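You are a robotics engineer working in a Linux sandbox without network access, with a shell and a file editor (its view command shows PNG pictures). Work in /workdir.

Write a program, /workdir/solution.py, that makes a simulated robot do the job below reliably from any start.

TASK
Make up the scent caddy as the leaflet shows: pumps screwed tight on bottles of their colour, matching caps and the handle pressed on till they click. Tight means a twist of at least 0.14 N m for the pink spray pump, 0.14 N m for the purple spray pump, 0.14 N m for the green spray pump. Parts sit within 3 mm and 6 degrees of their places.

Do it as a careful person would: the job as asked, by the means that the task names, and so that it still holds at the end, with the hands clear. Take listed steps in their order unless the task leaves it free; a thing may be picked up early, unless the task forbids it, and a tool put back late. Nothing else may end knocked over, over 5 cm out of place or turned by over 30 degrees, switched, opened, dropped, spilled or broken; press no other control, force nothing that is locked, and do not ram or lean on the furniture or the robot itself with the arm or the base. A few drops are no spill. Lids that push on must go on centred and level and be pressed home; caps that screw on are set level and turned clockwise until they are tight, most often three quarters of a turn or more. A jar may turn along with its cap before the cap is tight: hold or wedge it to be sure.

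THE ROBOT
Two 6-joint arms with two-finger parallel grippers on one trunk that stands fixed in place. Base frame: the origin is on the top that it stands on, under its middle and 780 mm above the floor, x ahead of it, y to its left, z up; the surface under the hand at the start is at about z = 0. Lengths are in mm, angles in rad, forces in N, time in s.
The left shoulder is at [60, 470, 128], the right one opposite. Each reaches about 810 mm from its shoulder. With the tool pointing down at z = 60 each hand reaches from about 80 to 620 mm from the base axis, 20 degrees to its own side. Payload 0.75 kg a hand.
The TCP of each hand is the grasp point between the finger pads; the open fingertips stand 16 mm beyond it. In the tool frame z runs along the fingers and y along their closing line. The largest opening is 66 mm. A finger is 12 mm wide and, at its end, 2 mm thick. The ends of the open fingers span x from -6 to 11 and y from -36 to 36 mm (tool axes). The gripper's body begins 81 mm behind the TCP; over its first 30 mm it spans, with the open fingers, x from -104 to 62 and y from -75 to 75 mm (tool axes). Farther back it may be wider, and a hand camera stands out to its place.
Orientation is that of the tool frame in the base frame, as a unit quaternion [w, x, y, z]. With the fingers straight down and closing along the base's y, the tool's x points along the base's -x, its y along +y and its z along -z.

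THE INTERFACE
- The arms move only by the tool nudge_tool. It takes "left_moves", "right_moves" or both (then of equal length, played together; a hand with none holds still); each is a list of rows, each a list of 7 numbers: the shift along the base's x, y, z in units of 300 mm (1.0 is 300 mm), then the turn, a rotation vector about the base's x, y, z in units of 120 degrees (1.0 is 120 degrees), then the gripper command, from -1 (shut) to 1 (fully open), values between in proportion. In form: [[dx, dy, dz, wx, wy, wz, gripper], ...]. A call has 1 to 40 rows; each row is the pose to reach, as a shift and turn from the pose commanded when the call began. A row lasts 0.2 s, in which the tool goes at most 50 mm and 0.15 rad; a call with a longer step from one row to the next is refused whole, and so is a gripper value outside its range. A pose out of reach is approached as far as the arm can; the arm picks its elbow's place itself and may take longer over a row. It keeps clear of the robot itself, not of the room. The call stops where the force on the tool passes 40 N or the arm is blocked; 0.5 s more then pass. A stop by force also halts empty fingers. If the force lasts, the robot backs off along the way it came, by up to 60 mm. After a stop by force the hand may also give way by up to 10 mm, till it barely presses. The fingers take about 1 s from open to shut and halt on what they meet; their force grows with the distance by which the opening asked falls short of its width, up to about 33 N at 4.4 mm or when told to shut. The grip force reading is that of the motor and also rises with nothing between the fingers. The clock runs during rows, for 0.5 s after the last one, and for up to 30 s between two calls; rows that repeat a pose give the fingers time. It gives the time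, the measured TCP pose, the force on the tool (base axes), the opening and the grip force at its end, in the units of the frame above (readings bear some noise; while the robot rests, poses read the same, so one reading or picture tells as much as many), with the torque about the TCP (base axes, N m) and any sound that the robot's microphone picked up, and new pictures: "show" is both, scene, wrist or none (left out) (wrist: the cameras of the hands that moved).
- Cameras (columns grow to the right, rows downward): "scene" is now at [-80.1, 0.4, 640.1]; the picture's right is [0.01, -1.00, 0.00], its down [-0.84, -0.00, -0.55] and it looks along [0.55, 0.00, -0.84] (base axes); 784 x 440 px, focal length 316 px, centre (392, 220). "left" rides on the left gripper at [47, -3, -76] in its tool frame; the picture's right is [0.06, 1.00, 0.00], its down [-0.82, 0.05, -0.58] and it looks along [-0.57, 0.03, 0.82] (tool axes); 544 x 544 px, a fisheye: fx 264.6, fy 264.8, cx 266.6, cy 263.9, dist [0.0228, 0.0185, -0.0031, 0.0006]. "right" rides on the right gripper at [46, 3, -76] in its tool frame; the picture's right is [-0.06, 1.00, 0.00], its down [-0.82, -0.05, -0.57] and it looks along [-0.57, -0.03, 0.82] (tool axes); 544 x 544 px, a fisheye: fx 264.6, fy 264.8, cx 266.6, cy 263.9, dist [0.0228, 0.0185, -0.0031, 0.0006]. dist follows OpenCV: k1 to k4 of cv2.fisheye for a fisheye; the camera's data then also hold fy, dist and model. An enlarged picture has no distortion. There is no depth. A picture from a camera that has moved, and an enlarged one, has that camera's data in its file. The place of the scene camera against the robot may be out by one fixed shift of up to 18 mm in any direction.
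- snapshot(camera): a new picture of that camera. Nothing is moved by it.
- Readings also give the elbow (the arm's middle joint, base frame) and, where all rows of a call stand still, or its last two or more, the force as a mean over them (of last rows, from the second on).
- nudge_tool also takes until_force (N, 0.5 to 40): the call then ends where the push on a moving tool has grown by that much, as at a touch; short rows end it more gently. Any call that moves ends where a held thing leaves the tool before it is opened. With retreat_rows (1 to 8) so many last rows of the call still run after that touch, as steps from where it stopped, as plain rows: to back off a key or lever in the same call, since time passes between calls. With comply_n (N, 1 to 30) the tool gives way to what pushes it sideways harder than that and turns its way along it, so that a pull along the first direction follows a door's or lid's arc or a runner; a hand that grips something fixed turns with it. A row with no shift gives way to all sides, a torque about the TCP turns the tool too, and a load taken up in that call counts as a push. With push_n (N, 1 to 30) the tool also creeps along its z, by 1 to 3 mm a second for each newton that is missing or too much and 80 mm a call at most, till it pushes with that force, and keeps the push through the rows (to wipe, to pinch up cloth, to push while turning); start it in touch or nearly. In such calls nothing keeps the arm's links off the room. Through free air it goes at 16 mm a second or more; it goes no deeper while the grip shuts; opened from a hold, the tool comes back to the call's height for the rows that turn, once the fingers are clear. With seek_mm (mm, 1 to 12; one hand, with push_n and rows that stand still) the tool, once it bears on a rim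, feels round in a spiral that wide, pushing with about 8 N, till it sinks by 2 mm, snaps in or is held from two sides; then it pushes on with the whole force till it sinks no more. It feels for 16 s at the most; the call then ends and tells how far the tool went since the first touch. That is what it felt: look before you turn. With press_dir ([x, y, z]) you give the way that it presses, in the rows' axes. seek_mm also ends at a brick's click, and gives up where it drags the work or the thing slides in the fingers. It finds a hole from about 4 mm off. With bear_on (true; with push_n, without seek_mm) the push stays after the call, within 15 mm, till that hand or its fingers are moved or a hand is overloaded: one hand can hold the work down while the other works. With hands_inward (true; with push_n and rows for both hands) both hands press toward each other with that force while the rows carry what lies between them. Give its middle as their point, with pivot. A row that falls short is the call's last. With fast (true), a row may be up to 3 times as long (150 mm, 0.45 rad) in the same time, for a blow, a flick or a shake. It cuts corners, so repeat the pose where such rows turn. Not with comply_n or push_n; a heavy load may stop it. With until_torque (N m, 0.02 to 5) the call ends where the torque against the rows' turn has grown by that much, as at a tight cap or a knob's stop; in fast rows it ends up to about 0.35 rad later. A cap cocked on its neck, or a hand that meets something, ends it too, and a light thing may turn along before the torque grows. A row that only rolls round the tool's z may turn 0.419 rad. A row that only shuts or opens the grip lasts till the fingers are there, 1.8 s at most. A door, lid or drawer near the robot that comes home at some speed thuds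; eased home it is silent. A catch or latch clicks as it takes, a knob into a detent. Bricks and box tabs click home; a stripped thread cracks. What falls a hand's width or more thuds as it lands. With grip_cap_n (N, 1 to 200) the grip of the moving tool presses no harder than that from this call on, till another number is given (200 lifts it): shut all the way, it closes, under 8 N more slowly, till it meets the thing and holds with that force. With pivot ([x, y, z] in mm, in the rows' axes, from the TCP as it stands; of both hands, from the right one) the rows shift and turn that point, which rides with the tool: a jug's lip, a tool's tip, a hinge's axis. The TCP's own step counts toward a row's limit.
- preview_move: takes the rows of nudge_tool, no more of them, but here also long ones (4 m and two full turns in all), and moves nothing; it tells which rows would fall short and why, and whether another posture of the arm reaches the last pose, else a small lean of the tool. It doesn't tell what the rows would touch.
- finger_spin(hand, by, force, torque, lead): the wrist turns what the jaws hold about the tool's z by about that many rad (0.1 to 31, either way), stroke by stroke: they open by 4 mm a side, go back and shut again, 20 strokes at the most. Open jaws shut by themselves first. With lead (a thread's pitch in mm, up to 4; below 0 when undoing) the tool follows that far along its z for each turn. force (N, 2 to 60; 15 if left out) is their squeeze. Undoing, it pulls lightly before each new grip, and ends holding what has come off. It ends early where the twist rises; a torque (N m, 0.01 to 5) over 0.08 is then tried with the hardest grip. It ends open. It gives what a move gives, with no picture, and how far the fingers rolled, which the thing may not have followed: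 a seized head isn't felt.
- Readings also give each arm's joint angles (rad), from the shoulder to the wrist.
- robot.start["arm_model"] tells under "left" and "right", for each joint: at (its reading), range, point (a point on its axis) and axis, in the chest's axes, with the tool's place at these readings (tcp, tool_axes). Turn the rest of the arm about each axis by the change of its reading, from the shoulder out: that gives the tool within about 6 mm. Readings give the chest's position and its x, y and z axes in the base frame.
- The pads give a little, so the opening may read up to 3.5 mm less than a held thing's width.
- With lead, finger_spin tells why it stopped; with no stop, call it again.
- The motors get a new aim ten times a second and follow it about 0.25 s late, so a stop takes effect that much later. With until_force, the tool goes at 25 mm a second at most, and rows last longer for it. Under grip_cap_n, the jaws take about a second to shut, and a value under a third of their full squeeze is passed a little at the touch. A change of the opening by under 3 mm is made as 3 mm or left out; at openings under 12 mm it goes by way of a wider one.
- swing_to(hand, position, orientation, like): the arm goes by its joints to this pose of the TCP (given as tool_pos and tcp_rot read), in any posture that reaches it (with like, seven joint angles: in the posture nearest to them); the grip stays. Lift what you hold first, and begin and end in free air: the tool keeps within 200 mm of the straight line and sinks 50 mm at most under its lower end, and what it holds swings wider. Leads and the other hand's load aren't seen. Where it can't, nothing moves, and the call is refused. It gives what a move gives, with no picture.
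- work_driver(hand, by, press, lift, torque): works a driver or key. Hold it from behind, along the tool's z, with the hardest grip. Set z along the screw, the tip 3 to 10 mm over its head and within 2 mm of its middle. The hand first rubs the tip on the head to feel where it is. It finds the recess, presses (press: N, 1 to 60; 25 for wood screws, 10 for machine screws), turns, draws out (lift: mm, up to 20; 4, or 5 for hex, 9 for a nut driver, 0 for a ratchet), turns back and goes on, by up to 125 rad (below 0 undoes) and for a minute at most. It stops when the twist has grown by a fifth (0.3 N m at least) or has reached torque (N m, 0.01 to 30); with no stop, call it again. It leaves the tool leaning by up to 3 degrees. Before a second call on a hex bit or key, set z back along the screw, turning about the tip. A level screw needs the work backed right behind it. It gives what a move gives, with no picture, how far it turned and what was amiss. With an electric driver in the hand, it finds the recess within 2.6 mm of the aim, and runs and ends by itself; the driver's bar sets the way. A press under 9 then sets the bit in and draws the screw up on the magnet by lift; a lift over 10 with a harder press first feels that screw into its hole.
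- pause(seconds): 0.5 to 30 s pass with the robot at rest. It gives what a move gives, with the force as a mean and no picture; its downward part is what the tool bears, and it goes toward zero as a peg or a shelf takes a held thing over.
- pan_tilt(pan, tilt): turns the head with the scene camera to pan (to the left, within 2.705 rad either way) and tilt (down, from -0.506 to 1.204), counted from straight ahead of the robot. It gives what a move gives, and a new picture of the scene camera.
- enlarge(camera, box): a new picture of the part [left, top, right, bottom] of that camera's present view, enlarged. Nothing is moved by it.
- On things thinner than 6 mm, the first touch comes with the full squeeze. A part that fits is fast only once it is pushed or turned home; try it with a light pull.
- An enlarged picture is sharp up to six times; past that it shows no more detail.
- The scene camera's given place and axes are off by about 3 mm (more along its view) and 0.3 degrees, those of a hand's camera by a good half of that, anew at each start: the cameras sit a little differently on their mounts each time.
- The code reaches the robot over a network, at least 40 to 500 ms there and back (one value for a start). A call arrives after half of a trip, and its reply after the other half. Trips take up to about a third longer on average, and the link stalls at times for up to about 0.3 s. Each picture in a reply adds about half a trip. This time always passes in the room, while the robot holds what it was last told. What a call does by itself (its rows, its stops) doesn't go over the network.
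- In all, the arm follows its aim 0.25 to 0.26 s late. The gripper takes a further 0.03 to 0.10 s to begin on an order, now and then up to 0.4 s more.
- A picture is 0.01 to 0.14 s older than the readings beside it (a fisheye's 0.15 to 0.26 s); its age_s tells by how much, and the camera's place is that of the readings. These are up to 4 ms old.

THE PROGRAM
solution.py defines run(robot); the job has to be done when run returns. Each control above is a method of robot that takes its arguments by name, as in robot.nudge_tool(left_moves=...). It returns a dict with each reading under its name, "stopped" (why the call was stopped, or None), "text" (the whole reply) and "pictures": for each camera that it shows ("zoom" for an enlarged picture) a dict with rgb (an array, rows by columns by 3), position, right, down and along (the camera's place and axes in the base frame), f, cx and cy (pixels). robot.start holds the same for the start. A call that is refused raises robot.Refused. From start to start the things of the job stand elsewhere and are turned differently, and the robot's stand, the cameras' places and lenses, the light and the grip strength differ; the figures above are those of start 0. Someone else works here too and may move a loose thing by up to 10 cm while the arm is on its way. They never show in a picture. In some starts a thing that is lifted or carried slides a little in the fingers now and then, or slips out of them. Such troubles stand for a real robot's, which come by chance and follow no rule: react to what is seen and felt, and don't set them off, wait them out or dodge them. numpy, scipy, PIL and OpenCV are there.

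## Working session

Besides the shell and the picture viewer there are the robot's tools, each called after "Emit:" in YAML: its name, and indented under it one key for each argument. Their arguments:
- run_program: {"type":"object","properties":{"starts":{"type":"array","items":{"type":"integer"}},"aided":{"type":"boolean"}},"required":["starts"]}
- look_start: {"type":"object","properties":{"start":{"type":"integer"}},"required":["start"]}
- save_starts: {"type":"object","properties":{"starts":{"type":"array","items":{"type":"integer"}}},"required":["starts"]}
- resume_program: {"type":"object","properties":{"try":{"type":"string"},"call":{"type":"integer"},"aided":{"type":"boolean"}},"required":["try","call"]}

Start 0 reads:
time: 0.0
left_tool_pos: [282.3, 60.6, 279.1]
left_tcp_rot: [-0.006, 0.003, 1.0, 0.011]
left_force: [0.3, 0.5, 0.6]
left_moment: [-0.03, 0.01, -0.01]
left_width: 65.9
left_gripper_force: 0.0
left_joint angles: [1.073, 0.487, 0.0, 0.696, 0.0, 1.984, 1.066]
left_elbow: [152.0, 300.0, 365.1]
right_tool_pos: [308.9, -171.6, 287.5]
right_tcp_rot: [-0.006, -0.003, 1.0, -0.007]
right_force: [-0.3, 0.4, -0.1]
right_moment: [0.01, -0.03, 0.02]
right_width: 65.9
right_gripper_force: 0.1
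right_joint angles: [0.876, 0.14, 0.0, 1.194, 0.002, 1.827, 0.869]
right_elbow: [124.9, -393.0, 416.9]
chest position: [-0.3, 0.0, 127.8]
chest axes: [[1.0, -0.0002, 0.0], [0.0002, 1.0, 0.0], [0.0, 0.0, 1.0]]
head pan, tilt: [0.005, 0.993]
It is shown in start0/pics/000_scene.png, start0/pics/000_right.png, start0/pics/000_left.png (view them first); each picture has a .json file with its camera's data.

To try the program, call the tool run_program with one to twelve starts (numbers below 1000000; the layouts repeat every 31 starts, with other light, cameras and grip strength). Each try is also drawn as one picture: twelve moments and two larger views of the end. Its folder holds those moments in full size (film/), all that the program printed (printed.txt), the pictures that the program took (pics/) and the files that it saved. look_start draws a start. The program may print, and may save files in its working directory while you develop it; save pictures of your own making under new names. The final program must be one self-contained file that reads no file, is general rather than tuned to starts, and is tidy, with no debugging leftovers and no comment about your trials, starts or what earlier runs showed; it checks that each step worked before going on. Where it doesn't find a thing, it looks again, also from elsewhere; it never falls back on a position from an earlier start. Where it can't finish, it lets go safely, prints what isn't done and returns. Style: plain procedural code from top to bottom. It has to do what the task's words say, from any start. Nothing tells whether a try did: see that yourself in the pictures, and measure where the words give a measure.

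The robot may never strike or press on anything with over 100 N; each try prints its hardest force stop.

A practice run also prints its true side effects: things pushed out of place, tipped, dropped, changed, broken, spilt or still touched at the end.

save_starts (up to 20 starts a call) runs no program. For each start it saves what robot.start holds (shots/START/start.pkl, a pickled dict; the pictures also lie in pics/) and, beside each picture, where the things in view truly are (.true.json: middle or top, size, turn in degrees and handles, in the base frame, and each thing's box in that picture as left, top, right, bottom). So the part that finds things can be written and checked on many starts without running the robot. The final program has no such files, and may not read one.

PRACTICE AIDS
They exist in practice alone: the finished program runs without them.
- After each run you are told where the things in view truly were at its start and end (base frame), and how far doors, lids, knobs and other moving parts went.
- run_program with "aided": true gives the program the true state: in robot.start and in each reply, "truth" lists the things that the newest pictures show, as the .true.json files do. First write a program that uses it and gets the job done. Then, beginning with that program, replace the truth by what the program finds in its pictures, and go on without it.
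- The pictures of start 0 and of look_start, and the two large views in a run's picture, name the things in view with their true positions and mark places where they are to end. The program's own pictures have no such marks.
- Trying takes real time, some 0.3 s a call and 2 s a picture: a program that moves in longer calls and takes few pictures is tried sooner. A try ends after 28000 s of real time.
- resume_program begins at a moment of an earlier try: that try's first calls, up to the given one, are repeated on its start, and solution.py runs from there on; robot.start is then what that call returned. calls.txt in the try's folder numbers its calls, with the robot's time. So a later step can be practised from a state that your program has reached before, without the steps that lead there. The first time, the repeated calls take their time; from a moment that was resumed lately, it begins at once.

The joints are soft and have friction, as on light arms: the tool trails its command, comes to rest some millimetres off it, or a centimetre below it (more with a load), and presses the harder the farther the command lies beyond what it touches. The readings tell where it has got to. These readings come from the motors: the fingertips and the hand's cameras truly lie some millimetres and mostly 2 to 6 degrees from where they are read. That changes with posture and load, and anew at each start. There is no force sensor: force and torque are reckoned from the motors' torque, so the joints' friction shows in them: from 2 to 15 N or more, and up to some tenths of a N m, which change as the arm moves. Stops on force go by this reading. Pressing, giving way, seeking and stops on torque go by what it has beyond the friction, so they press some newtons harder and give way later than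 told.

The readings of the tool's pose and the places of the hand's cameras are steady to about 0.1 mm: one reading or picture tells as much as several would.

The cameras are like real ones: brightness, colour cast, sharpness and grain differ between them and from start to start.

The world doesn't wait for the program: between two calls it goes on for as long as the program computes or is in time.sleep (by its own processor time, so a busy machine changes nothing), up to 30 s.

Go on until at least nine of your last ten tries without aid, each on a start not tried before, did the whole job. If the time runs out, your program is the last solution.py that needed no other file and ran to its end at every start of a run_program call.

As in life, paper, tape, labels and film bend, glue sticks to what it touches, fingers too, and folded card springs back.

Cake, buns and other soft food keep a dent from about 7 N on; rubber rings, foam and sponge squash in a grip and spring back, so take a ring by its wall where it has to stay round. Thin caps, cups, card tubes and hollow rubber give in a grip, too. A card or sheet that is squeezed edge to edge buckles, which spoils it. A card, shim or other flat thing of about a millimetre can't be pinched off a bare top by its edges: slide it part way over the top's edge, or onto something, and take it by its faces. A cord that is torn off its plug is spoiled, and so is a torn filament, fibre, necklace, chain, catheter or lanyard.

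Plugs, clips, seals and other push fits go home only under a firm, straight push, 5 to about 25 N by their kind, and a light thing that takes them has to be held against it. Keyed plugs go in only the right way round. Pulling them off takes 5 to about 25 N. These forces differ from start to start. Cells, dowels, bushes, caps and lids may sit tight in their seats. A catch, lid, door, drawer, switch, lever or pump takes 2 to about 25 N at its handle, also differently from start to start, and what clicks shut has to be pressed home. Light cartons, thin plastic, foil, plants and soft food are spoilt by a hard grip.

```bash
cd /workdir; ls -laR . | head -50; cat start0/pics/*.json | head -150; nproc; free -g; python3 -V; pip list 2>/dev/null
```

```text
.:
total 16
drwxr-xr-x  4 agent agent 4096 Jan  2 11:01 .
drwxr-xr-x 22 root  root  4096 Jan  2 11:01 ..
drwxr-xr-x  2 agent agent 4096 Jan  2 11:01 pics
drwxr-xr-x  3 agent agent 4096 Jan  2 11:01 start0

./pics:
total 8
drwxr-xr-x 2 agent agent 4096 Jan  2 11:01 .
drwxr-xr-x 4 agent agent 4096 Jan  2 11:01 ..

./start0:
total 12
drwxr-xr-x 3 agent agent 4096 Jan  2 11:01 .
drwxr-xr-x 4 agent agent 4096 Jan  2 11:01 ..
drwxr-xr-x 2 agent agent 4096 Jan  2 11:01 pics

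./start0/pics:
total 1428
drwxr-xr-x 2 agent agent   4096 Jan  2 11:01 .
drwxr-xr-x 3 agent agent   4096 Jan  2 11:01 ..
-rw-r--r-- 1 agent agent    270 Jan  1  1970 000_left.json
-rw-r--r-- 1 agent agent 479949 Jan  1  1970 000_left.png
-rw-r--r-- 1 agent agent    274 Jan  1  1970 000_right.json
-rw-r--r-- 1 agent agent 415962 Jan  1  1970 000_right.png
-rw-r--r-- 1 agent agent    189 Jan  1  1970 000_scene.json
-rw-r--r-- 1 agent agent 538658 Jan  1  1970 000_scene.png
{"position": [236.9, 56.4, 354.6], "right": [-0.0535, 0.9983, 0.0226], "down": [0.8233, 0.0313, 0.5667], "along": [0.5651, 0.0489, -0.8236], "f": 264.6, "cx": 266.6, "cy": 263.9, "fy": 264.8, "dist": [0.0228, 0.0185, -0.0031, 0.0006], "model": "fisheye", "age_s": 0.167}{"position": [263.5, -168.3, 364.2], "right": [0.0545, 0.9984, -0.0147], "down": [0.8242, -0.0367, 0.5651], "along": [0.5637, -0.0429, -0.8249], "f": 264.6, "cx": 266.6, "cy": 263.9, "fy": 264.8, "dist": [0.0228, 0.0185, -0.0031, 0.0006], "model": "fisheye", "age_s": 0.201}{"position": [-80.1, 0.4, 640.1], "right": [0.0055, -1.0, 0.0], "down": [-0.8381, -0.0046, -0.5454], "along": [0.5454, 0.003, -0.8382], "f": 315.7, "cx": 392.0, "cy": 220.0, "age_s": 0.107}2
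               total        used        free      shared  buff/cache   available
Mem:               3           0           3           0           0           3
Swap:              0           0           0
Python 3.13.15
```

View /workdir/start0/pics/000_scene.png

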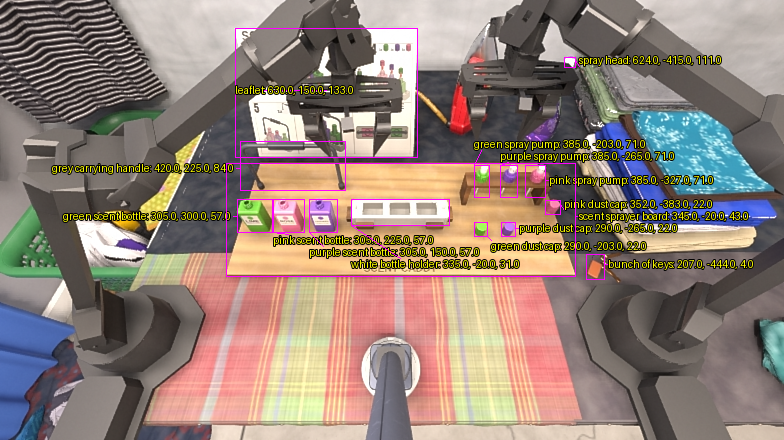

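View /workdir/start0/pics/000_left.png

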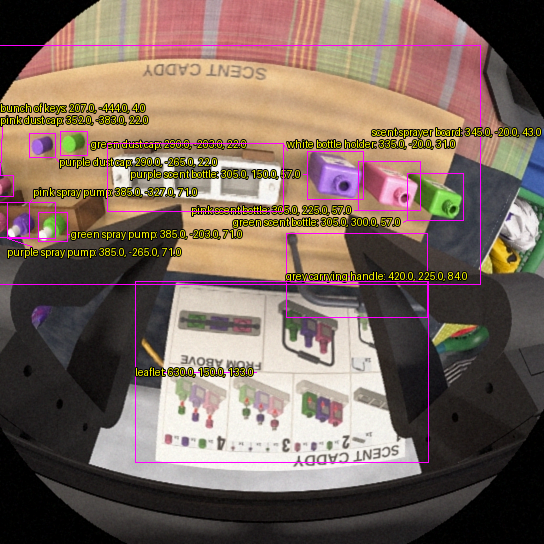

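View /workdir/start0/pics/000_right.png

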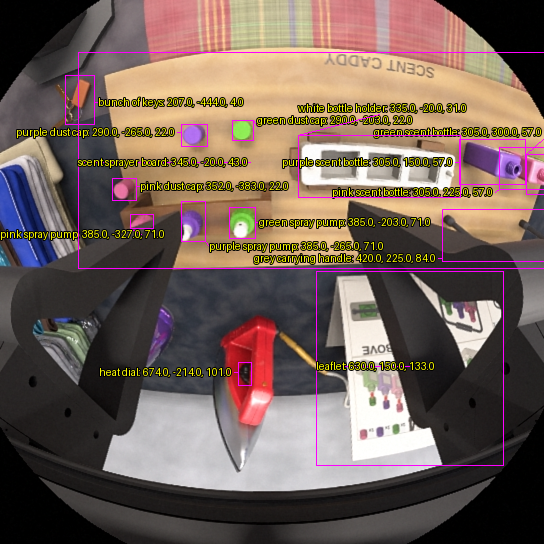

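Emit:
save_starts:
  starts: [0,1,2,3,4,5,6,7,8,9,10,11]

```text
shots/0: start.pkl, pics/000_scene.true.json, pics/000_right.true.json, pics/000_left.true.json
shots/1: start.pkl, pics/000_scene.true.json, pics/000_right.true.json, pics/000_left.true.json
shots/2: start.pkl, pics/000_scene.true.json, pics/000_right.true.json, pics/000_left.true.json
shots/3: start.pkl, pics/000_scene.true.json, pics/000_right.true.json, pics/000_left.true.json
shots/4: start.pkl, pics/000_scene.true.json, pics/000_right.true.json, pics/000_left.true.json
shots/5: start.pkl, pics/000_scene.true.json, pics/000_right.true.json, pics/000_left.true.json
shots/6: start.pkl, pics/000_scene.true.json, pics/000_right.true.json, pics/000_left.true.json
shots/7: start.pkl, pics/000_scene.true.json, pics/000_right.true.json, pics/000_left.true.json
shots/8: start.pkl, pics/000_scene.true.json, pics/000_right.true.json, pics/000_left.true.json
shots/9: start.pkl, pics/000_scene.true.json, pics/000_right.true.json, pics/000_left.true.json
shots/10: start.pkl, pics/000_scene.true.json, pics/000_right.true.json, pics/000_left.true.json
shots/11: start.pkl, pics/000_scene.true.json, pics/000_right.true.json, pics/000_left.true.json
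```

Emit:
look_start:
  start: 1

```text
time: 0.0
left_tool_pos: [348.0, 54.7, 230.7]
left_tcp_rot: [-0.007, 0.004, 1.0, 0.01]
left_force: [0.1, 0.2, -0.7]
left_moment: [-0.03, -0.05, 0.01]
left_width: 65.9
left_gripper_force: 0.1
left_joint angles: [0.963, 0.635, 0.0, 0.609, 0.002, 1.922, 0.955]
left_elbow: [188.9, 284.1, 334.1]
right_tool_pos: [349.2, -228.7, 232.7]
right_tcp_rot: [-0.008, -0.003, 1.0, -0.007]
right_force: [0.4, -0.2, -0.2]
right_moment: [0.0, 0.0, 0.0]
right_width: 65.9
right_gripper_force: 0.1
right_joint angles: [0.696, 0.072, 0.0, 1.468, 0.0, 1.623, 0.689]
right_elbow: [122.0, -417.8, 423.1]
chest position: [0.1, 0.0, 128.0]
chest axes: [[1.0, -0.0002, 0.0], [0.0002, 1.0, 0.0], [0.0, 0.0, 1.0]]
head pan, tilt: [-0.113, 0.929]
pictures: runs/002_start1/pics/000_scene.png, runs/002_start1/pics/000_right.png, runs/002_start1/pics/000_left.png
```

```bash
cd /workdir; ls -R shots/0 runs; cat shots/0/pics/000_scene.true.json; python3 -c "
import pickle
d=pickle.load(open('shots/0/start.pkl','rb'))
for k,v in d.items():
    if k!='pictures': print(k, repr(v))
print({k:{a:(b if a!='rgb' else b.shape) for a,b in v.items()} for k,v in d['pictures'].items()})
"; python3 -c "import cv2,scipy,numpy,PIL;print(cv2.__version__,scipy.__version__,numpy.__version__,PIL.__version__)"; python3 -c "import matplotlib"; python3 -c "import torch"; python3 -c "import sklearn"; which gcc g++
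```

```text
runs:
002_start1

runs/002_start1:
pics

runs/002_start1/pics:
000_left.json
000_left.png
000_right.json
000_right.png
000_scene.json
000_scene.png

shots/0:
pics
start.pkl

shots/0/pics:
000_left.json
000_left.png
000_left.true.json
000_right.json
000_right.png
000_right.true.json
000_scene.json
000_scene.png
000_scene.true.json
{"time_s": 0.0, "things": [{"name": "pink scent bottle", "centre": [305.0, 225.0, 57.0], "size": [46.0, 34.0, 95.0], "yaw": -90.0, "tilt": 0, "foot_top_z": [9.0, 104.0], "box": [273, 199, 304, 232]}, {"name": "purple scent bottle", "centre": [305.0, 150.0, 57.0], "size": [46.0, 34.0, 95.0], "yaw": -90.0, "tilt": 0, "foot_top_z": [9.0, 104.0], "box": [309, 199, 337, 232]}, {"name": "green scent bottle", "centre": [305.0, 300.0, 57.0], "size": [46.0, 34.0, 95.0], "yaw": -90.0, "tilt": 0, "foot_top_z": [9.0, 104.0], "box": [237, 199, 272, 232]}, {"name": "pink spray pump", "centre": [385.0, -327.0, 71.0], "size": [27.0, 27.0, 104.0], "yaw": -90.0, "tilt": 0, "foot_top_z": [19.0, 123.0], "box": [525, 165, 545, 197]}, {"name": "purple spray pump", "centre": [385.0, -265.0, 71.0], "size": [27.0, 27.0, 104.0], "yaw": -90.0, "tilt": 0, "foot_top_z": [19.0, 123.0], "box": [500, 165, 517, 197]}, {"name": "green spray pump", "centre": [385.0, -203.0, 71.0], "size": [27.0, 27.0, 104.0], "yaw": -90.0, "tilt": 0, "foot_top_z": [19.0, 123.0], "box": [474, 165, 489, 197]}, {"name": "pink dust cap", "centre": [352.0, -383.0, 22.0], "size": [25.0, 25.0, 26.0], "yaw": 173.0, "tilt": 0, "foot_top_z": [9.0, 35.0], "box": [545, 200, 560, 214]}, {"name": "purple dust cap", "centre": [290.0, -265.0, 22.0], "size": [25.0, 25.0, 26.0], "yaw": -90.0, "tilt": 0, "foot_top_z": [9.0, 35.0], "box": [501, 222, 515, 236]}, {"name": "green dust cap", "centre": [290.0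, -203.0, 22.0], "size": [25.0, 25.0, 26.0], "yaw": -90.0, "tilt": 0, "foot_top_z": [9.0, 35.0], "box": [474, 222, 487, 236]}, {"name": "grey carrying handle", "centre": [420.0, 225.0, 84.0], "size": [218.0, 16.0, 150.0], "yaw": -90.0, "tilt": 0, "foot_top_z": [9.0, 159.0], "box": [240, 141, 345, 190]}, {"name": "white bottle holder", "centre": [335.0, -20.0, 31.0], "size": [222.0, 52.0, 43.0], "yaw": -90.0, "tilt": 0, "foot_top_z": [9.0, 52.0], "box": [351, 199, 449, 225]}, {"name": "scent sprayer board", "centre": [345.0, -20.0, 43.0], "size": [740.0, 320.0, 85.0], "yaw": -90.0, "tilt": 0, "foot_top_z": [0.0, 85.0], "box": [226, 163, 575, 276]}, {"name": "leaflet", "centre": [630.0, 150.0, 133.0], "size": [420.0, 193.0, 265.0], "yaw": -90.0, "tilt": 0, "foot_top_z": [0.0, 265.0], "box": [235, 28, 417, 157]}, {"name": "bunch of keys", "centre": [207.0, -444.0, 4.0], "size": [53.0, 62.0, 7.0], "yaw": -90.0, "tilt": 0, "foot_top_z": [0.0, 7.0], "box": [586, 254, 604, 279]}, {"name": "spray head", "centre": [624.0, -415.0, 111.0], "size": [85.0, 34.0, 194.0], "yaw": 152.0, "tilt": 0, "foot_top_z": [14.0, 208.0], "box": [564, 57, 575, 67]}, {"name": "heat dial", "centre": [674.0, -214.0, 101.0], "handles": [[674.0, -213.0, 101.0]], "moves": "turns", "axis": [-0.86, 0.5, -0.12], "pivot": [678.0, -216.0, 102.0], "now": 0.0, "shut_open": [0.0, 270.0]}]}stopped None
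text 'time: 0.0\nleft_tool_pos: [282.3, 60.6, 279.1]\nleft_tcp_rot: [-0.006, 0.003, 1.0, 0.011]\nleft_force: [0.3, 0.5, 0.6]\nleft_moment: [-0.03, 0.01, -0.01]\nleft_width: 65.9\nleft_gripper_force: 0.0\nleft_joint angles: [1.073, 0.487, 0.0, 0.696, 0.0, 1.984, 1.066]\nleft_elbow: [152.0, 300.0, 365.1]\nright_tool_pos: [308.9, -171.6, 287.5]\nright_tcp_rot: [-0.006, -0.003, 1.0, -0.007]\nright_force: [-0.3, 0.4, -0.1]\nright_moment: [0.01, -0.03, 0.02]\nright_width: 65.9\nright_gripper_force: 0.1\nright_joint angles: [0.876, 0.14, 0.0, 1.194, 0.002, 1.827, 0.869]\nright_elbow: [124.9, -393.0, 416.9]\nchest position: [-0.3, 0.0, 127.8]\nchest axes: [[1.0, -0.0002, 0.0], [0.0002, 1.0, 0.0], [0.0, 0.0, 1.0]]\nhead pan, tilt: [0.005, 0.993]'
time 0.0
left_tool_pos [282.3, 60.6, 279.1]
left_tcp_rot [-0.006, 0.003, 1.0, 0.011]
left_force [0.3, 0.5, 0.6]
left_moment [-0.03, 0.01, -0.01]
left_width 65.9
left_gripper_force 0.0
left_joint angles [1.073, 0.487, 0.0, 0.696, 0.0, 1.984, 1.066]
left_elbow [152.0, 300.0, 365.1]
right_tool_pos [308.9, -171.6, 287.5]
right_tcp_rot [-0.006, -0.003, 1.0, -0.007]
right_force [-0.3, 0.4, -0.1]
right_moment [0.01, -0.03, 0.02]
right_width 65.9
right_gripper_force 0.1
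right_joint angles [0.876, 0.14, 0.0, 1.194, 0.002, 1.827, 0.869]
right_elbow [124.9, -393.0, 416.9]
chest position [-0.3, 0.0, 127.8]
chest axes [[1.0, -0.0002, 0.0], [0.0002, 1.0, 0.0], [0.0, 0.0, 1.0]]
head pan, tilt [0.005, 0.993]
arm_model {'left': {'at': [1.0732, 0.48677, 0.0, 0.69551, 0.00052, 1.98409, 1.06675], 'range': [[-3.05433, 3.05433], [-1.81514, 1.22173], [0.0, 0.0], [0.03491, 3.10669], [-3.05433, 3.05433], [-1.8326, 2.19911], [-3.05433, 3.05433]], 'point': [[60.0, 470.0, -48.0], [60.0, 470.0, 0.0], [60.0, 470.0, 0.0], [152.1, 300.4, 237.3], [240.4, 137.8, 313.1], [284.6, 56.4, 351.0], [283.3, 58.7, 246.2]], 'axis': [[0.0, 0.0, -1.0], [0.8788, 0.4773, 0.0], [0.0, 0.0, 0.0], [0.8788, 0.4773, 0.0], [-0.4417, 0.8133, -0.3788], [0.8788, 0.4771, -0.0004], [0.0122, -0.0217, 0.9997]], 'slides': [False, False, False, False, False, False, False], 'tcp': [282.2, 60.8, 151.3], 'tool_axes': [[-0.9999, 0.0058, 0.0116], [0.006, 0.9997, 0.0216], [-0.0114, 0.0217, -0.9997]]}, 'right': {'at': [0.87546, 0.1405, 0.0, 1.19328, 0.00122, 1.82771, 0.86952], 'range': [[-3.05433, 3.05433], [-1.81514, 1.22173], [0.0, 0.0], [0.03491, 3.10669], [-3.05433, 3.05433], [-1.8326, 2.19911], [-3.05433, 3.05433]], 'point': [[60.0, -470.0, -48.0], [60.0, -470.0, 0.0], [60.0, -470.0, 0.0], [124.7, -392.5, 288.7], [249.2, -243.2, 335.7], [311.5, -168.6, 359.2], [310.1, -170.1, 254.5]], 'axis': [[0.0, 0.0, 1.0], [-0.7678, 0.6406, 0.0], [0.0, 0.0, 0.0], [-0.7678, 0.6406, 0.0], [0.6227, 0.7464, 0.2349], [-0.768, 0.6404, 0.0012], [-0.0137, -0.0145, -0.9998]], 'slides': [False, False, False, False, False, False, False], 'tcp': [308.8, -171.5, 159.5], 'tool_axes': [[-0.9999, -0.0054, 0.013], [-0.0056, 0.9999, -0.0144], [-0.0129, -0.0145, -0.9998]]}}
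{'scene': {'position': array([-8.010e+01,  4.000e-01,  6.401e+02]), 'right': array([ 0.0055, -1.    ,  0.    ]), 'down': array([-0.8381, -0.0046, -0.5454]), 'along': array([ 0.5454,  0.003 , -0.8382]), 'f': 315.7, 'cx': 392.0, 'cy': 220.0, 'age_s': 0.107, 'rgb': (440, 784, 3)}, 'right': {'position': array([ 263.5, -168.3,  364.2]), 'right': array([ 0.0545,  0.9984, -0.0147]), 'down': array([ 0.8242, -0.0367,  0.5651]), 'along': array([ 0.5637, -0.0429, -0.8249]), 'f': 264.6, 'cx': 266.6, 'cy': 263.9, 'fy': 264.8, 'dist': array([ 0.0228,  0.0185, -0.0031,  0.0006]), 'model': 'fisheye', 'age_s': 0.201, 'rgb': (544, 544, 3)}, 'left': {'position': array([236.9,  56.4, 354.6]), 'right': array([-0.0535,  0.9983,  0.0226]), 'down': array([0.8233, 0.0313, 0.5667]), 'along': array([ 0.5651,  0.0489, -0.8236]), 'f': 264.6, 'cx': 266.6, 'cy': 263.9, 'fy': 264.8, 'dist': array([ 0.0228,  0.0185, -0.0031,  0.0006]), 'model': 'fisheye', 'age_s': 0.167, 'rgb': (544, 544, 3)}}
4.12.0 1.16.1 2.3.5 12.3.0Traceback (most recent call last):
  File "<string>", line 1, in <module>
    import matplotlib
ModuleNotFoundError: No module named 'matplotlib'
Traceback (most recent call last):
  File "<string>", line 1, in <module>
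    import torch
ModuleNotFoundError: No module named 'torch'
Traceback (most recent call last):
  File "<string>", line 1, in <module>
    import sklearn
ModuleNotFoundError: No module named 'sklearn'
which: no gcc in (/usr/local/sbin:/usr/local/bin:/usr/sbin:/usr/bin:/sbin:/bin)
which: no g++ in (/usr/local/sbin:/usr/local/bin:/usr/sbin:/usr/bin:/sbin:/bin)
```

View /workdir/runs/002_start1/pics/000_scene.png

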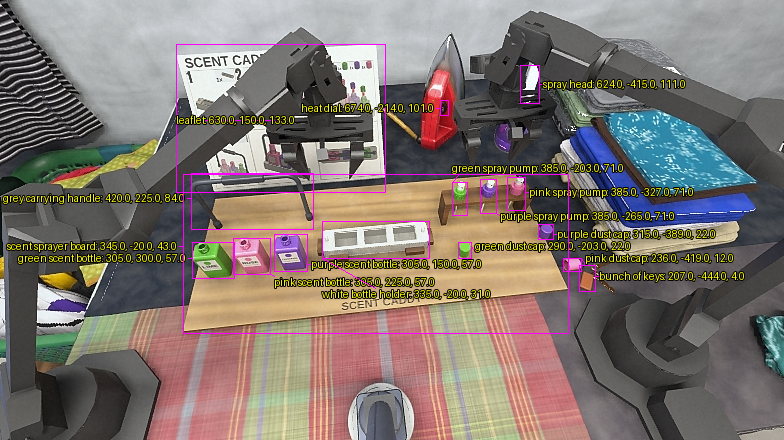

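```bash
cd /workdir; cat > tab.py <<'E'
import json,sys,pickle,glob
for s in sorted(int(p.split('/')[1]) for p in glob.glob('shots/*')):
    T={}
    for c in ['scene','left','right']:
        for t in json.load(open(f'shots/{s}/pics/000_{c}.true.json'))['things']:
            T[t['name']]=t
    d=pickle.load(open(f'shots/{s}/start.pkl','rb'))
    print('==',s,d['left_tool_pos'],d['right_tool_pos'],d['head pan, tilt'],d['pictures']['scene']['position'])
    for n,t in sorted(T.items()):
        if 'size' in t: print('  ',n,t['centre'],t['size'],t['yaw'],t['tilt'])
E
python3 tab.py | head -150
```

```text
== 0 [282.3, 60.6, 279.1] [308.9, -171.6, 287.5] [0.005, 0.993] [-8.010e+01  4.000e-01  6.401e+02]
   bunch of keys [207.0, -444.0, 4.0] [53.0, 62.0, 7.0] -90.0 0
   green dust cap [290.0, -203.0, 22.0] [25.0, 25.0, 26.0] -90.0 0
   green scent bottle [305.0, 300.0, 57.0] [46.0, 34.0, 95.0] -90.0 0
   green spray pump [385.0, -203.0, 71.0] [27.0, 27.0, 104.0] -90.0 0
   grey carrying handle [420.0, 225.0, 84.0] [218.0, 16.0, 150.0] -90.0 0
   leaflet [630.0, 150.0, 133.0] [420.0, 193.0, 265.0] -90.0 0
   pink dust cap [352.0, -383.0, 22.0] [25.0, 25.0, 26.0] 173.0 0
   pink scent bottle [305.0, 225.0, 57.0] [46.0, 34.0, 95.0] -90.0 0
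   pink spray pump [385.0, -327.0, 71.0] [27.0, 27.0, 104.0] -90.0 0
   purple dust cap [290.0, -265.0, 22.0] [25.0, 25.0, 26.0] -90.0 0
   purple scent bottle [305.0, 150.0, 57.0] [46.0, 34.0, 95.0] -90.0 0
   purple spray pump [385.0, -265.0, 71.0] [27.0, 27.0, 104.0] -90.0 0
   scent sprayer board [345.0, -20.0, 43.0] [740.0, 320.0, 85.0] -90.0 0
   spray head [624.0, -415.0, 111.0] [85.0, 34.0, 194.0] 152.0 0
   white bottle holder [335.0, -20.0, 31.0] [222.0, 52.0, 43.0] -90.0 0
== 1 [348.0, 54.7, 230.7] [349.2, -228.7, 232.7] [-0.113, 0.929] [-75.8  -9.6 645.5]
   bunch of keys [207.0, -444.0, 4.0] [53.0, 62.0, 7.0] -90.0 0
   green dust cap [290.0, -203.0, 22.0] [25.0, 25.0, 26.0] -90.0 0
   green scent bottle [305.0, 300.0, 57.0] [46.0, 34.0, 95.0] -90.0 0
   green spray pump [385.0, -203.0, 71.0] [27.0, 27.0, 104.0] -90.0 0
   grey carrying handle [420.0, 225.0, 84.0] [218.0, 16.0, 150.0] -90.0 0
   leaflet [630.0, 150.0, 133.0] [420.0, 193.0, 265.0] -90.0 0
   pink dust cap [236.0, -419.0, 12.0] [25.0, 25.0, 26.0] 2.0 90
   pink scent bottle [305.0, 225.0, 57.0] [46.0, 34.0, 95.0] -90.0 0
   pink spray pump [385.0, -327.0, 71.0] [27.0, 27.0, 104.0] -90.0 0
   purple dust cap [315.0, -389.0, 22.0] [25.0, 25.0, 26.0] 129.0 0
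   purple scent bottle [305.0, 150.0, 57.0] [46.0, 34.0, 95.0] -90.0 0
   purple spray pump [385.0, -265.0, 71.0] [27.0, 27.0, 104.0] -90.0 0
   scent sprayer board [345.0, -20.0, 43.0] [740.0, 320.0, 85.0] -90.0 0
   spray head [624.0, -415.0, 111.0] [85.0, 34.0, 194.0] 152.0 0
   white bottle holder [335.0, -20.0, 31.0] [222.0, 52.0, 43.0] -90.0 0
== 2 [335.6, 109.0, 230.8] [289.7, -203.0, 303.0] [0.061, 0.981] [-79.2   4.9 641.2]
   bunch of keys [208.0, -444.0, 4.0] [53.0, 62.0, 7.0] -90.0 0
   green dust cap [290.0, -203.0, 22.0] [25.0, 25.0, 26.0] -90.0 0
   green scent bottle [305.0, 300.0, 57.0] [46.0, 34.0, 95.0] -90.0 0
   green spray pump [385.0, -203.0, 71.0] [27.0, 27.0, 104.0] -90.0 0
   grey carrying handle [420.0, 225.0, 84.0] [218.0, 16.0, 150.0] -90.0 0
   leaflet [630.0, 150.0, 133.0] [420.0, 193.0, 265.0] -90.0 0
   pink dust cap [257.0, -415.0, 12.0] [25.0, 25.0, 26.0] 2.0 88
   pink scent bottle [305.0, 225.0, 57.0] [46.0, 34.0, 95.0] -90.0 0
   pink spray pump [385.0, -327.0, 71.0] [27.0, 27.0, 104.0] -90.0 0
   purple dust cap [290.0, -265.0, 22.0] [25.0, 25.0, 26.0] -90.0 0
   purple scent bottle [305.0, 150.0, 57.0] [46.0, 34.0, 95.0] -90.0 0
   purple spray pump [385.0, -265.0, 71.0] [27.0, 27.0, 104.0] -90.0 0
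   scent sprayer board [345.0, -20.0, 43.0] [740.0, 320.0, 85.0] -90.0 0
   spray head [624.0, -415.0, 111.0] [85.0, 34.0, 194.0] 152.0 0
   white bottle holder [335.0, -20.0, 31.0] [222.0, 52.0, 43.0] -90.0 0
== 3 [281.7, 62.5, 272.8] [349.1, -228.3, 232.6] [-0.086, 0.852] [-70.4  -7.7 652.1]
   bunch of keys [207.0, -444.0, 4.0] [53.0, 62.0, 7.0] -90.0 0
   green dust cap [290.0, -203.0, 22.0] [25.0, 25.0, 26.0] -90.0 0
   green scent bottle [305.0, 300.0, 57.0] [46.0, 34.0, 95.0] -90.0 0
   green spray pump [385.0, -203.0, 71.0] [27.0, 27.0, 104.0] -90.0 0
   grey carrying handle [420.0, 225.0, 84.0] [218.0, 16.0, 150.0] -90.0 0
   pink dust cap [313.0, -416.0, 12.0] [25.0, 25.0, 26.0] 3.0 88
   pink scent bottle [305.0, 225.0, 57.0] [46.0, 34.0, 95.0] -90.0 0
   pink spray pump [385.0, -327.0, 71.0] [27.0, 27.0, 104.0] -90.0 0
   purple dust cap [359.0, -426.0, 13.0] [25.0, 25.0, 26.0] 17.0 0
   purple scent bottle [305.0, 150.0, 57.0] [46.0, 34.0, 95.0] -90.0 0
   purple spray pump [385.0, -265.0, 71.0] [27.0, 27.0, 104.0] -90.0 0
   scent sprayer board [345.0, -20.0, 43.0] [740.0, 320.0, 85.0] -90.0 0
   spray head [624.0, -415.0, 111.0] [85.0, 34.0, 194.0] 152.0 0
   white bottle holder [335.0, -20.0, 31.0] [222.0, 52.0, 43.0] -90.0 0
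== 4 [279.7, 73.7, 268.7] [351.4, -225.6, 232.4] [-0.117, 0.857] [-71.1 -10.4 651.7]
   bunch of keys [207.0, -444.0, 4.0] [53.0, 62.0, 7.0] -90.0 0
   green dust cap [290.0, -203.0, 22.0] [25.0, 25.0, 26.0] -90.0 0
   green scent bottle [305.0, 300.0, 57.0] [46.0, 34.0, 95.0] -90.0 0
   green spray pump [385.0, -203.0, 71.0] [27.0, 27.0, 104.0] -90.0 0
   grey carrying handle [420.0, 225.0, 84.0] [218.0, 16.0, 150.0] -90.0 0
   pink dust cap [290.0, -327.0, 22.0] [25.0, 25.0, 26.0] -90.0 0
   pink scent bottle [305.0, 225.0, 57.0] [46.0, 34.0, 95.0] -90.0 0
   pink spray pump [385.0, -327.0, 71.0] [27.0, 27.0, 104.0] -90.0 0
   purple dust cap [288.0, -405.0, 13.0] [25.0, 25.0, 26.0] 56.0 0
   purple scent bottle [305.0, 150.0, 57.0] [46.0, 34.0, 95.0] -90.0 0
   purple spray pump [385.0, -265.0, 71.0] [27.0, 27.0, 104.0] -90.0 0
   scent sprayer board [345.0, -20.0, 43.0] [740.0, 320.0, 85.0] -90.0 0
   spray head [624.0, -415.0, 111.0] [85.0, 34.0, 194.0] 152.0 0
   white bottle holder [335.0, -20.0, 31.0] [222.0, 52.0, 43.0] -90.0 0
== 5 [335.9, 106.6, 231.6] [298.7, -189.7, 285.9] [-0.195, 0.942] [-78.  -16.2 644.3]
   bunch of keys [207.0, -444.0, 4.0] [53.0, 62.0, 7.0] -90.0 0
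   green dust cap [290.0, -203.0, 22.0] [25.0, 25.0, 26.0] -90.0 0
   green scent bottle [305.0, 300.0, 57.0] [46.0, 34.0, 95.0] -90.0 0
   green spray pump [385.0, -203.0, 71.0] [27.0, 27.0, 104.0] -90.0 0
   grey carrying handle [420.0, 225.0, 84.0] [218.0, 16.0, 150.0] -90.0 0
   leaflet [630.0, 150.0, 133.0] [420.0, 193.0, 265.0] -90.0 0
   pink dust cap [315.0, -408.0, 12.0] [25.0, 25.0, 26.0] 3.0 88
   pink scent bottle [305.0, 225.0, 57.0] [46.0, 34.0, 95.0] -90.0 0
   pink spray pump [385.0, -327.0, 71.0] [27.0, 27.0, 104.0] -90.0 0
   purple dust cap [290.0, -265.0, 22.0] [25.0, 25.0, 26.0] -90.0 0
   purple scent bottle [305.0, 150.0, 57.0] [46.0, 34.0, 95.0] -90.0 0
   purple spray pump [385.0, -265.0, 71.0] [27.0, 27.0, 104.0] -90.0 0
   scent sprayer board [345.0, -20.0, 43.0] [740.0, 320.0, 85.0] -90.0 0
   spray head [624.0, -415.0, 111.0] [85.0, 34.0, 194.0] 152.0 0
   white bottle holder [335.0, -20.0, 31.0] [222.0, 52.0, 43.0] -90.0 0
== 6 [345.1, 72.3, 230.2] [340.0, -243.2, 233.2] [-0.093, 0.948] [-77.   -7.6 643.9]
   bunch of keys [208.0, -444.0, 4.0] [53.0, 62.0, 7.0] -90.0 0
   green dust cap [290.0, -203.0, 22.0] [25.0, 25.0, 26.0] -90.0 0
   green scent bottle [305.0, 300.0, 57.0] [46.0, 34.0, 95.0] -90.0 0
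   green spray pump [385.0, -203.0, 71.0] [27.0, 27.0, 104.0] -90.0 0
   grey carrying handle [420.0, 225.0, 84.0] [218.0, 16.0, 150.0] -90.0 0
   leaflet [630.0, 150.0, 133.0] [420.0, 193.0, 265.0] -90.0 0
   pink dust cap [290.0, -327.0, 22.0] [25.0, 25.0, 26.0] -90.0 0
   pink scent bottle [305.0, 225.0, 57.0] [46.0, 34.0, 95.0] -90.0 0
   pink spray pump [385.0, -327.0, 71.0] [27.0, 27.0, 104.0] -90.0 0
   purple dust cap [261.0, -417.0, 13.0] [25.0, 25.0, 26.0] 10.0 0
   purple scent bottle [305.0, 150.0, 57.0] [46.0, 34.0, 95.0] -90.0 0
   purple spray pump [385.0, -265.0, 71.0] [27.0, 27.0, 104.0] -90.0 0
   scent sprayer board [345.0, -20.0, 43.0] [740.0, 320.0, 85.0] -90.0 0
   spray head [624.0, -415.0, 111.0] [85.0, 34.0, 194.0] 152.0 0
   white bottle holder [335.0, -20.0, 31.0] [222.0, 52.0, 43.0] -90.0 0
== 7 [347.5, 56.8, 230.2] [307.4, -172.7, 232.1] [0.162, 0.984] [-80.5  13.  640.9]
   bunch of keys [207.0, -444.0, 4.0] [53.0, 62.0, 7.0] -90.0 0
   green dust cap [290.0, -203.0, 22.0] [25.0, 25.0, 26.0] -90.0 0
   green scent bottle [305.0, 300.0, 57.0] [46.0, 34.0, 95.0] -90.0 0
   green spray pump [385.0, -203.0, 71.0] [27.0, 27.0, 104.0] -90.0 0
   grey carrying handle [420.0, 225.0, 84.0] [218.0, 16.0, 150.0] -90.0 0
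   leaflet [630.0, 150.0, 133.0] [420.0, 193.0, 265.0] -90.0 0
   pink dust cap [290.0, -327.0, 22.0] [25.0, 25.0, 26.0] -90.0 0
   pink scent bottle [305.0, 225.0, 57.0] [46.0, 34.0, 95.0] -90.0 0
   pink spray pump [385.0, -327.0, 71.0] [27.0, 27.0, 104.0] -90.0 0
   purple dust cap [290.0, -265.0, 22.0] [25.0, 25.0, 26.0] -90.0 0
   purple scent bottle [305.0, 150.0, 57.0] [46.0, 34.0, 95.0] -90.0 0
   purple spray pump [385.0, -265.0, 71.0] [27.0, 27.0, 104.0] -90.0 0
   scent sprayer board [345.0, -20.0, 43.0] [740.0, 320.0, 85.0] -90.0 0
   white bottle holder [335.0, -20.0, 31.0] [222.0, 52.0, 43.0] -90.0 0
== 8 [340.1, 92.9, 231.0] [307.4, -173.4, 232.6] [-0.215, 0.892] [-74.8 -18.7 648.6]
   bunch of keys [207.0, -444.0, 4.0] [53.0, 62.0, 7.0] -90.0 0
   green dust cap [290.0, -203.0, 22.0] [25.0, 25.0, 26.0] -90.0 0
   green scent bottle [305.0, 300.0, 57.0] [46.0, 34.0, 95.0] -90.0 0
   green spray pump [385.0, -203.0, 71.0] [27.0, 27.0, 104.0] -90.0 0
   grey carrying handle [420.0, 225.0, 84.0] [218.0, 16.0, 150.0] -90.0 0
   leaflet [630.0, 150.0, 133.0] [420.0, 193.0, 265.0] -90.0 0
   pink dust cap [290.0, -327.0, 22.0] [25.0, 25.0, 26.0] -90.0 0
   pink scent bottle [305.0, 225.0, 57.0] [46.0, 34.0, 95.0] -90.0 0
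   pink spray pump [385.0, -327.0, 71.0] [27.0, 27.0, 104.0] -90.0 0
   purple dust cap [309.0, -413.0, 13.0] [25.0, 25.0, 26.0] 130.0 0
   purple scent bottle [305.0, 150.0, 57.0] [46.0, 34.0, 95.0] -90.0 0
   purple spray pump [385.0, -265.0, 71.0] [27.0, 27.0, 104.0] -90.0 0
   scent sprayer board [345.0, -20.0, 43.0] [740.0, 320.0, 85.0] -90.0 0
   white bottle holder [335.0, -20.0, 31.0] [222.0, 52.0, 43.0] -90.0 0
== 9 [334.8, 112.0, 231.5] [326.7, -131.4, 270.9] [-0.091, 0.979] [-79.3  -7.3 641.4]
   bunch of keys [207.0, -394.0, 4.0] [53.0, 62.0, 7.0] -90.0 0
   green dust cap [290.0, -153.0, 22.0] [25.0, 25.0, 26.0] -90.0 0
   green scent bottle [305.0, 350.0, 57.0] [46.0, 34.0, 95.0] -90.0 0
   green spray pump [385.0, -153.0, 71.0] [27.0, 27.0, 104.0] -90.0 0
   grey carrying handle [420.0, 275.0, 84.0] [218.0, 16.0, 150.0] -90.0 0
   leaflet [630.0, 200.0, 133.0] [420.0, 193.0, 265.0] -90.0 0
   pink dust cap [348.0, -338.0, 22.0] [25.0, 25.0, 26.0] 138.0 0
   pink scent bottle [305.0, 275.0, 57.0] [46.0, 34.0, 95.0] -90.0 0
   pink spray pump [385.0, -277.0, 71.0] [27.0, 27.0, 104.0] -90.0 0
```

```bash
cd /workdir; python3 -c "
import cv2,numpy as np
ims=[cv2.imread(f'shots/{s}/pics/000_scene.png') for s in range(12)]
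cv2.imwrite('m1.png',np.vstack([np.hstack(ims[i:i+2]) for i in (0,2,4)]))
cv2.imwrite('m2.png',np.vstack([np.hstack(ims[i:i+2]) for i in (6,8,10)]))
"
```

```text
(no output)
```

View /workdir/m1.png

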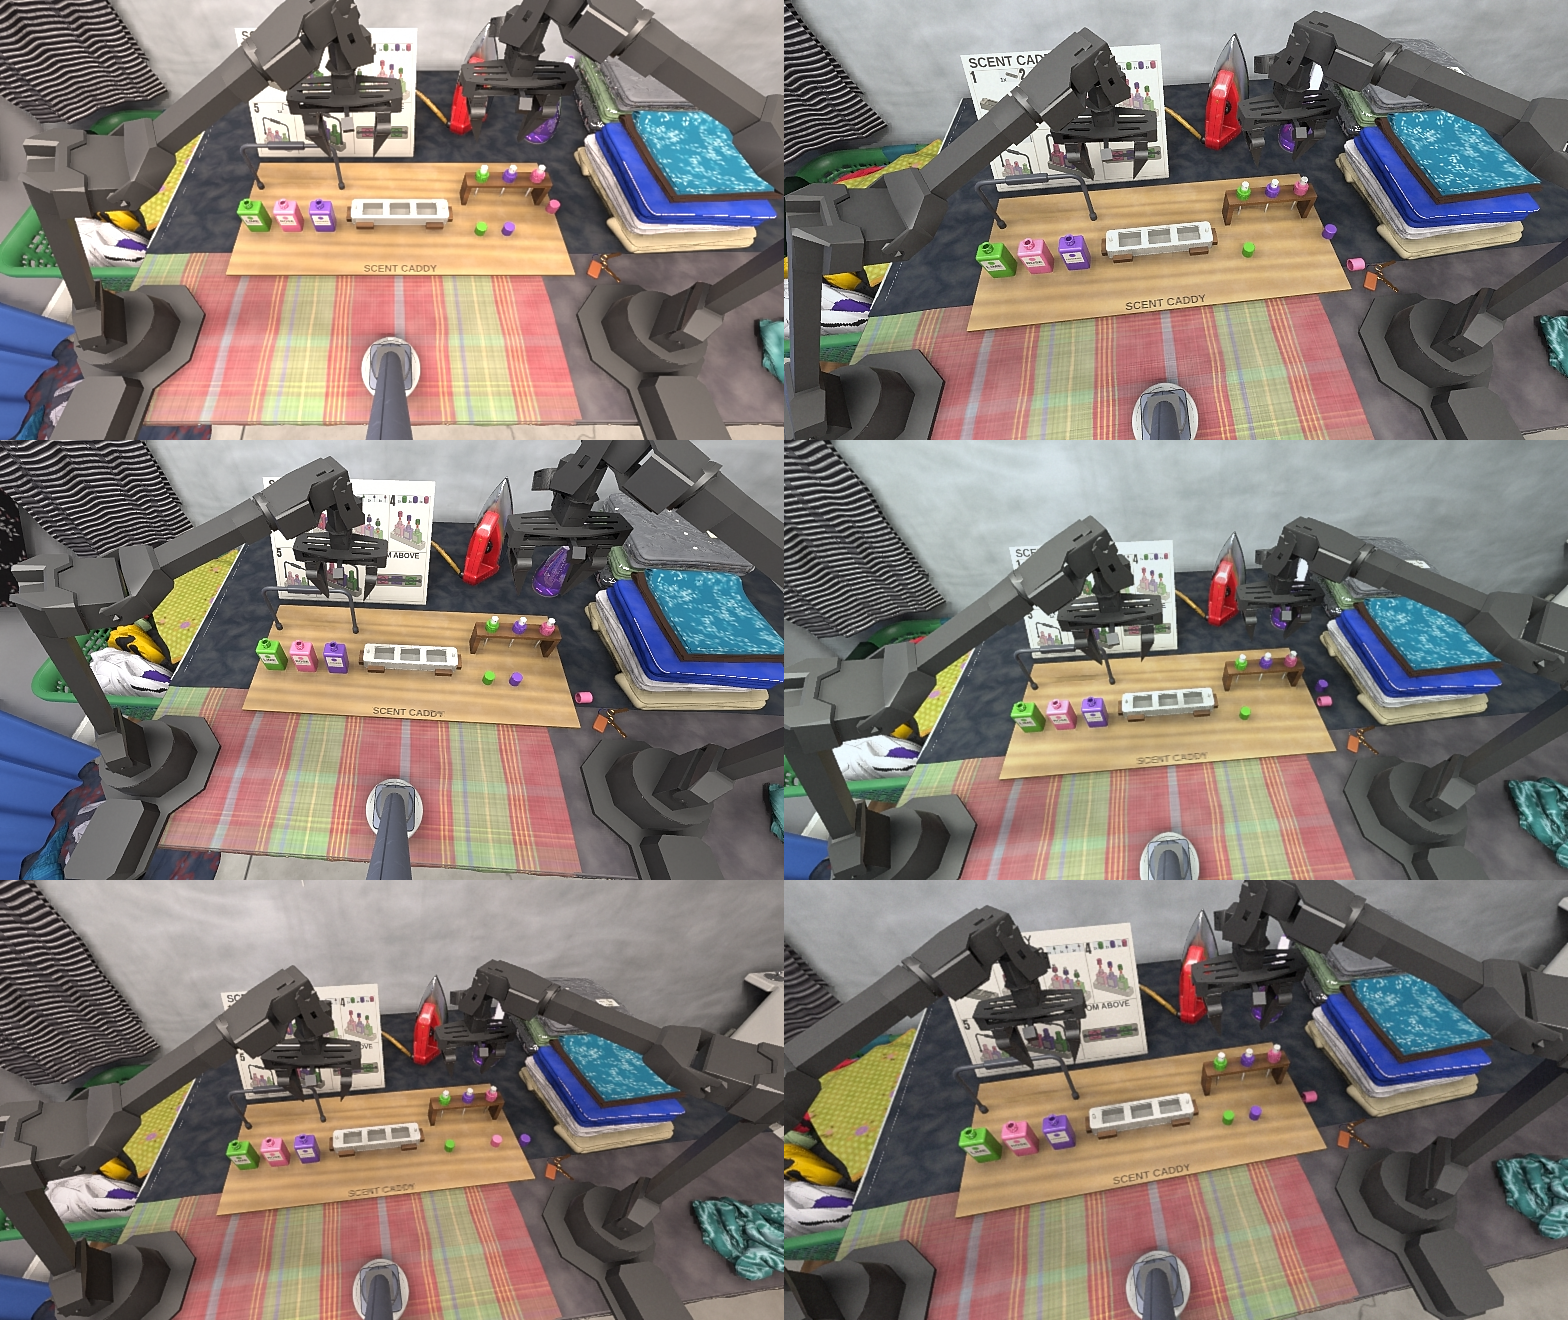

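Emit:
save_starts:
  starts: [12,13,14,15,16,17,18,19,20,21,22,23,24,25,26,27,28,29,30]

```text
shots/12: start.pkl, pics/000_scene.true.json, pics/000_right.true.json, pics/000_left.true.json
shots/13: start.pkl, pics/000_scene.true.json, pics/000_right.true.json, pics/000_left.true.json
shots/14: start.pkl, pics/000_scene.true.json, pics/000_right.true.json, pics/000_left.true.json
shots/15: start.pkl, pics/000_scene.true.json, pics/000_right.true.json, pics/000_left.true.json
shots/16: start.pkl, pics/000_scene.true.json, pics/000_right.true.json, pics/000_left.true.json
shots/17: start.pkl, pics/000_scene.true.json, pics/000_right.true.json, pics/000_left.true.json
shots/18: start.pkl, pics/000_scene.true.json, pics/000_right.true.json, pics/000_left.true.json
shots/19: start.pkl, pics/000_scene.true.json, pics/000_right.true.json, pics/000_left.true.json
shots/20: start.pkl, pics/000_scene.true.json, pics/000_right.true.json, pics/000_left.true.json
shots/21: start.pkl, pics/000_scene.true.json, pics/000_right.true.json, pics/000_left.true.json
shots/22: start.pkl, pics/000_scene.true.json, pics/000_right.true.json, pics/000_left.true.json
shots/23: start.pkl, pics/000_scene.true.json, pics/000_right.true.json, pics/000_left.true.json
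shots/24: start.pkl, pics/000_scene.true.json, pics/000_right.true.json, pics/000_left.true.json
shots/25: start.pkl, pics/000_scene.true.json, pics/000_right.true.json, pics/000_left.true.json
shots/26: start.pkl, pics/000_scene.true.json, pics/000_right.true.json, pics/000_left.true.json
shots/27: start.pkl, pics/000_scene.true.json, pics/000_right.true.json, pics/000_left.true.json
shots/28: start.pkl, pics/000_scene.true.json, pics/000_right.true.json, pics/000_left.true.json
shots/29: start.pkl, pics/000_scene.true.json, pics/000_right.true.json, pics/000_left.true.json
shots/30: start.pkl, pics/000_scene.true.json, pics/000_right.true.json, pics/000_left.true.json
```

```bash
cd /workdir; cat > tab.py <<'E'
import json,sys,pickle,glob
for s in sorted(int(p.split('/')[1]) for p in glob.glob('shots/*')):
    T={}
    for c in ['scene','left','right']:
        for t in json.load(open(f'shots/{s}/pics/000_{c}.true.json'))['things']:
            T[t['name']]=t
    d=pickle.load(open(f'shots/{s}/start.pkl','rb'))
    h=T['white bottle holder']; c=h['centre']
    out=f"{s} holder {c[:2]} {h['yaw']} f={d['pictures']['scene']['f']} "
    base={'green scent bottle':(-30,320),'pink scent bottle':(-30,245),'purple scent bottle':(-30,170),'green spray pump':(50,-183),'purple spray pump':(50,-245),'pink spray pump':(50,-307),'grey carrying handle':(85,245),'green dust cap':(-45,-183),'purple dust cap':(-45,-245),'pink dust cap':(-45,-307),'leaflet':(295,170),'scent sprayer board':(10,0)}
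    for n,b in base.items():
        if n not in T: out+=f' [{n} missing]'; continue
        t=T[n]; r=(t['centre'][0]-c[0],t['centre'][1]-c[1])
        if abs(r[0]-b[0])+abs(r[1]-b[1])>2 or t['yaw']!=-90 or t['tilt']: out+=f" | {n} {r} z{t['centre'][2]} y{t['yaw']} t{t['tilt']}"
    print(out)
E
python3 tab.py
```

```text
0 holder [335.0, -20.0] -90.0 f=315.7  | pink dust cap (17.0, -363.0) z22.0 y173.0 t0
1 holder [335.0, -20.0] -90.0 f=343.3  | purple dust cap (-20.0, -369.0) z22.0 y129.0 t0 | pink dust cap (-99.0, -399.0) z12.0 y2.0 t90
2 holder [335.0, -20.0] -90.0 f=305.5  | pink dust cap (-78.0, -395.0) z12.0 y2.0 t88
3 holder [335.0, -20.0] -90.0 f=293.3  | purple dust cap (24.0, -406.0) z13.0 y17.0 t0 | pink dust cap (-22.0, -396.0) z12.0 y3.0 t88 [leaflet missing]
4 holder [335.0, -20.0] -90.0 f=282.1  | purple dust cap (-47.0, -385.0) z13.0 y56.0 t0 [leaflet missing]
5 holder [335.0, -20.0] -90.0 f=331.6  | pink dust cap (-20.0, -388.0) z12.0 y3.0 t88
6 holder [335.0, -20.0] -90.0 f=322.6  | purple dust cap (-74.0, -397.0) z13.0 y10.0 t0
7 holder [335.0, -20.0] -90.0 f=283.3 
8 holder [335.0, -20.0] -90.0 f=266.4  | purple dust cap (-26.0, -393.0) z13.0 y130.0 t0
9 holder [335.0, 30.0] -90.0 f=337.0  | purple dust cap (-42.0, -398.0) z13.0 y-67.0 t0 | pink dust cap (13.0, -368.0) z22.0 y138.0 t0
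10 holder [335.0, -20.0] -90.0 f=321.6 
11 holder [335.0, -20.0] -90.0 f=309.2  | pink dust cap (-100.0, -364.0) z22.0 y37.0 t0
12 holder [335.0, -20.0] -90.0 f=307.1  | purple dust cap (10.0, -417.0) z13.0 y-176.0 t0 | pink dust cap (-59.0, -398.0) z12.0 y-179.0 t88
13 holder [335.0, 30.0] -90.0 f=281.1  | pink dust cap (-32.0, -362.0) z22.0 y92.0 t0
14 holder [335.0, -20.0] -90.0 f=309.6  | purple dust cap (-44.0, -410.0) z13.0 y-165.0 t0 | pink dust cap (-106.0, -395.0) z12.0 y180.0 t88
15 holder [335.0, -20.0] -90.0 f=311.2  | purple dust cap (18.0, -363.0) z22.0 y66.0 t0 | pink dust cap (-95.0, -398.0) z12.0 y7.0 t88 [leaflet missing]
16 holder [335.0, -20.0] -90.0 f=336.4  | pink dust cap (-36.0, -366.0) z22.0 y-115.0 t0
17 holder [335.0, -20.0] -90.0 f=292.3  | purple dust cap (23.0, -418.0) z13.0 y153.0 t0 | pink dust cap (-99.0, -392.0) z12.0 y3.0 t90 [leaflet missing]
18 holder [335.0, -20.0] -90.0 f=307.7  | purple dust cap (-28.0, -398.0) z13.0 y-43.0 t0 | pink dust cap (-94.0, -368.0) z22.0 y-1.0 t0
19 holder [335.0, -20.0] -90.0 f=362.2  | purple dust cap (-43.0, -398.0) z13.0 y-48.0 t0 | pink dust cap (-115.0, -395.0) z12.0 y-177.0 t90
20 holder [335.0, -20.0] -90.0 f=264.7  | purple dust cap (-8.0, -392.0) z13.0 y115.0 t0
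21 holder [335.0, 30.0] -90.0 f=365.9  | purple dust cap (-50.0, -397.0) z12.0 y-180.0 t88
22 holder [335.0, -20.0] -90.0 f=273.8  | pink dust cap (9.0, -392.0) z12.0 y-1.0 t88
23 holder [335.0, -20.0] -90.0 f=344.0  | purple dust cap (8.0, -397.0) z12.0 y5.0 t90
24 holder [335.0, -20.0] -90.0 f=346.7  | purple dust cap (-38.0, -387.0) z13.0 y90.0 t0 [leaflet missing]
25 holder [335.0, -20.0] -90.0 f=324.3  | pink dust cap (-20.0, -366.0) z22.0 y-120.0 t0
26 holder [335.0, -20.0] -90.0 f=345.9  | pink dust cap (-94.0, -398.0) z12.0 y12.0 t88
27 holder [335.0, 30.0] -90.0 f=266.3  | pink dust cap (-18.0, -367.0) z22.0 y-174.0 t0
28 holder [335.0, -20.0] -90.0 f=358.7  | pink dust cap (-35.0, -363.0) z22.0 y75.0 t0
29 holder [335.0, -20.0] -90.0 f=343.6  | purple dust cap (-47.0, -392.0) z12.0 y-2.0 t90 [leaflet missing]
30 holder [335.0, -20.0] -90.0 f=277.0  | purple dust cap (-23.0, -400.0) z13.0 y-129.0 t0
```

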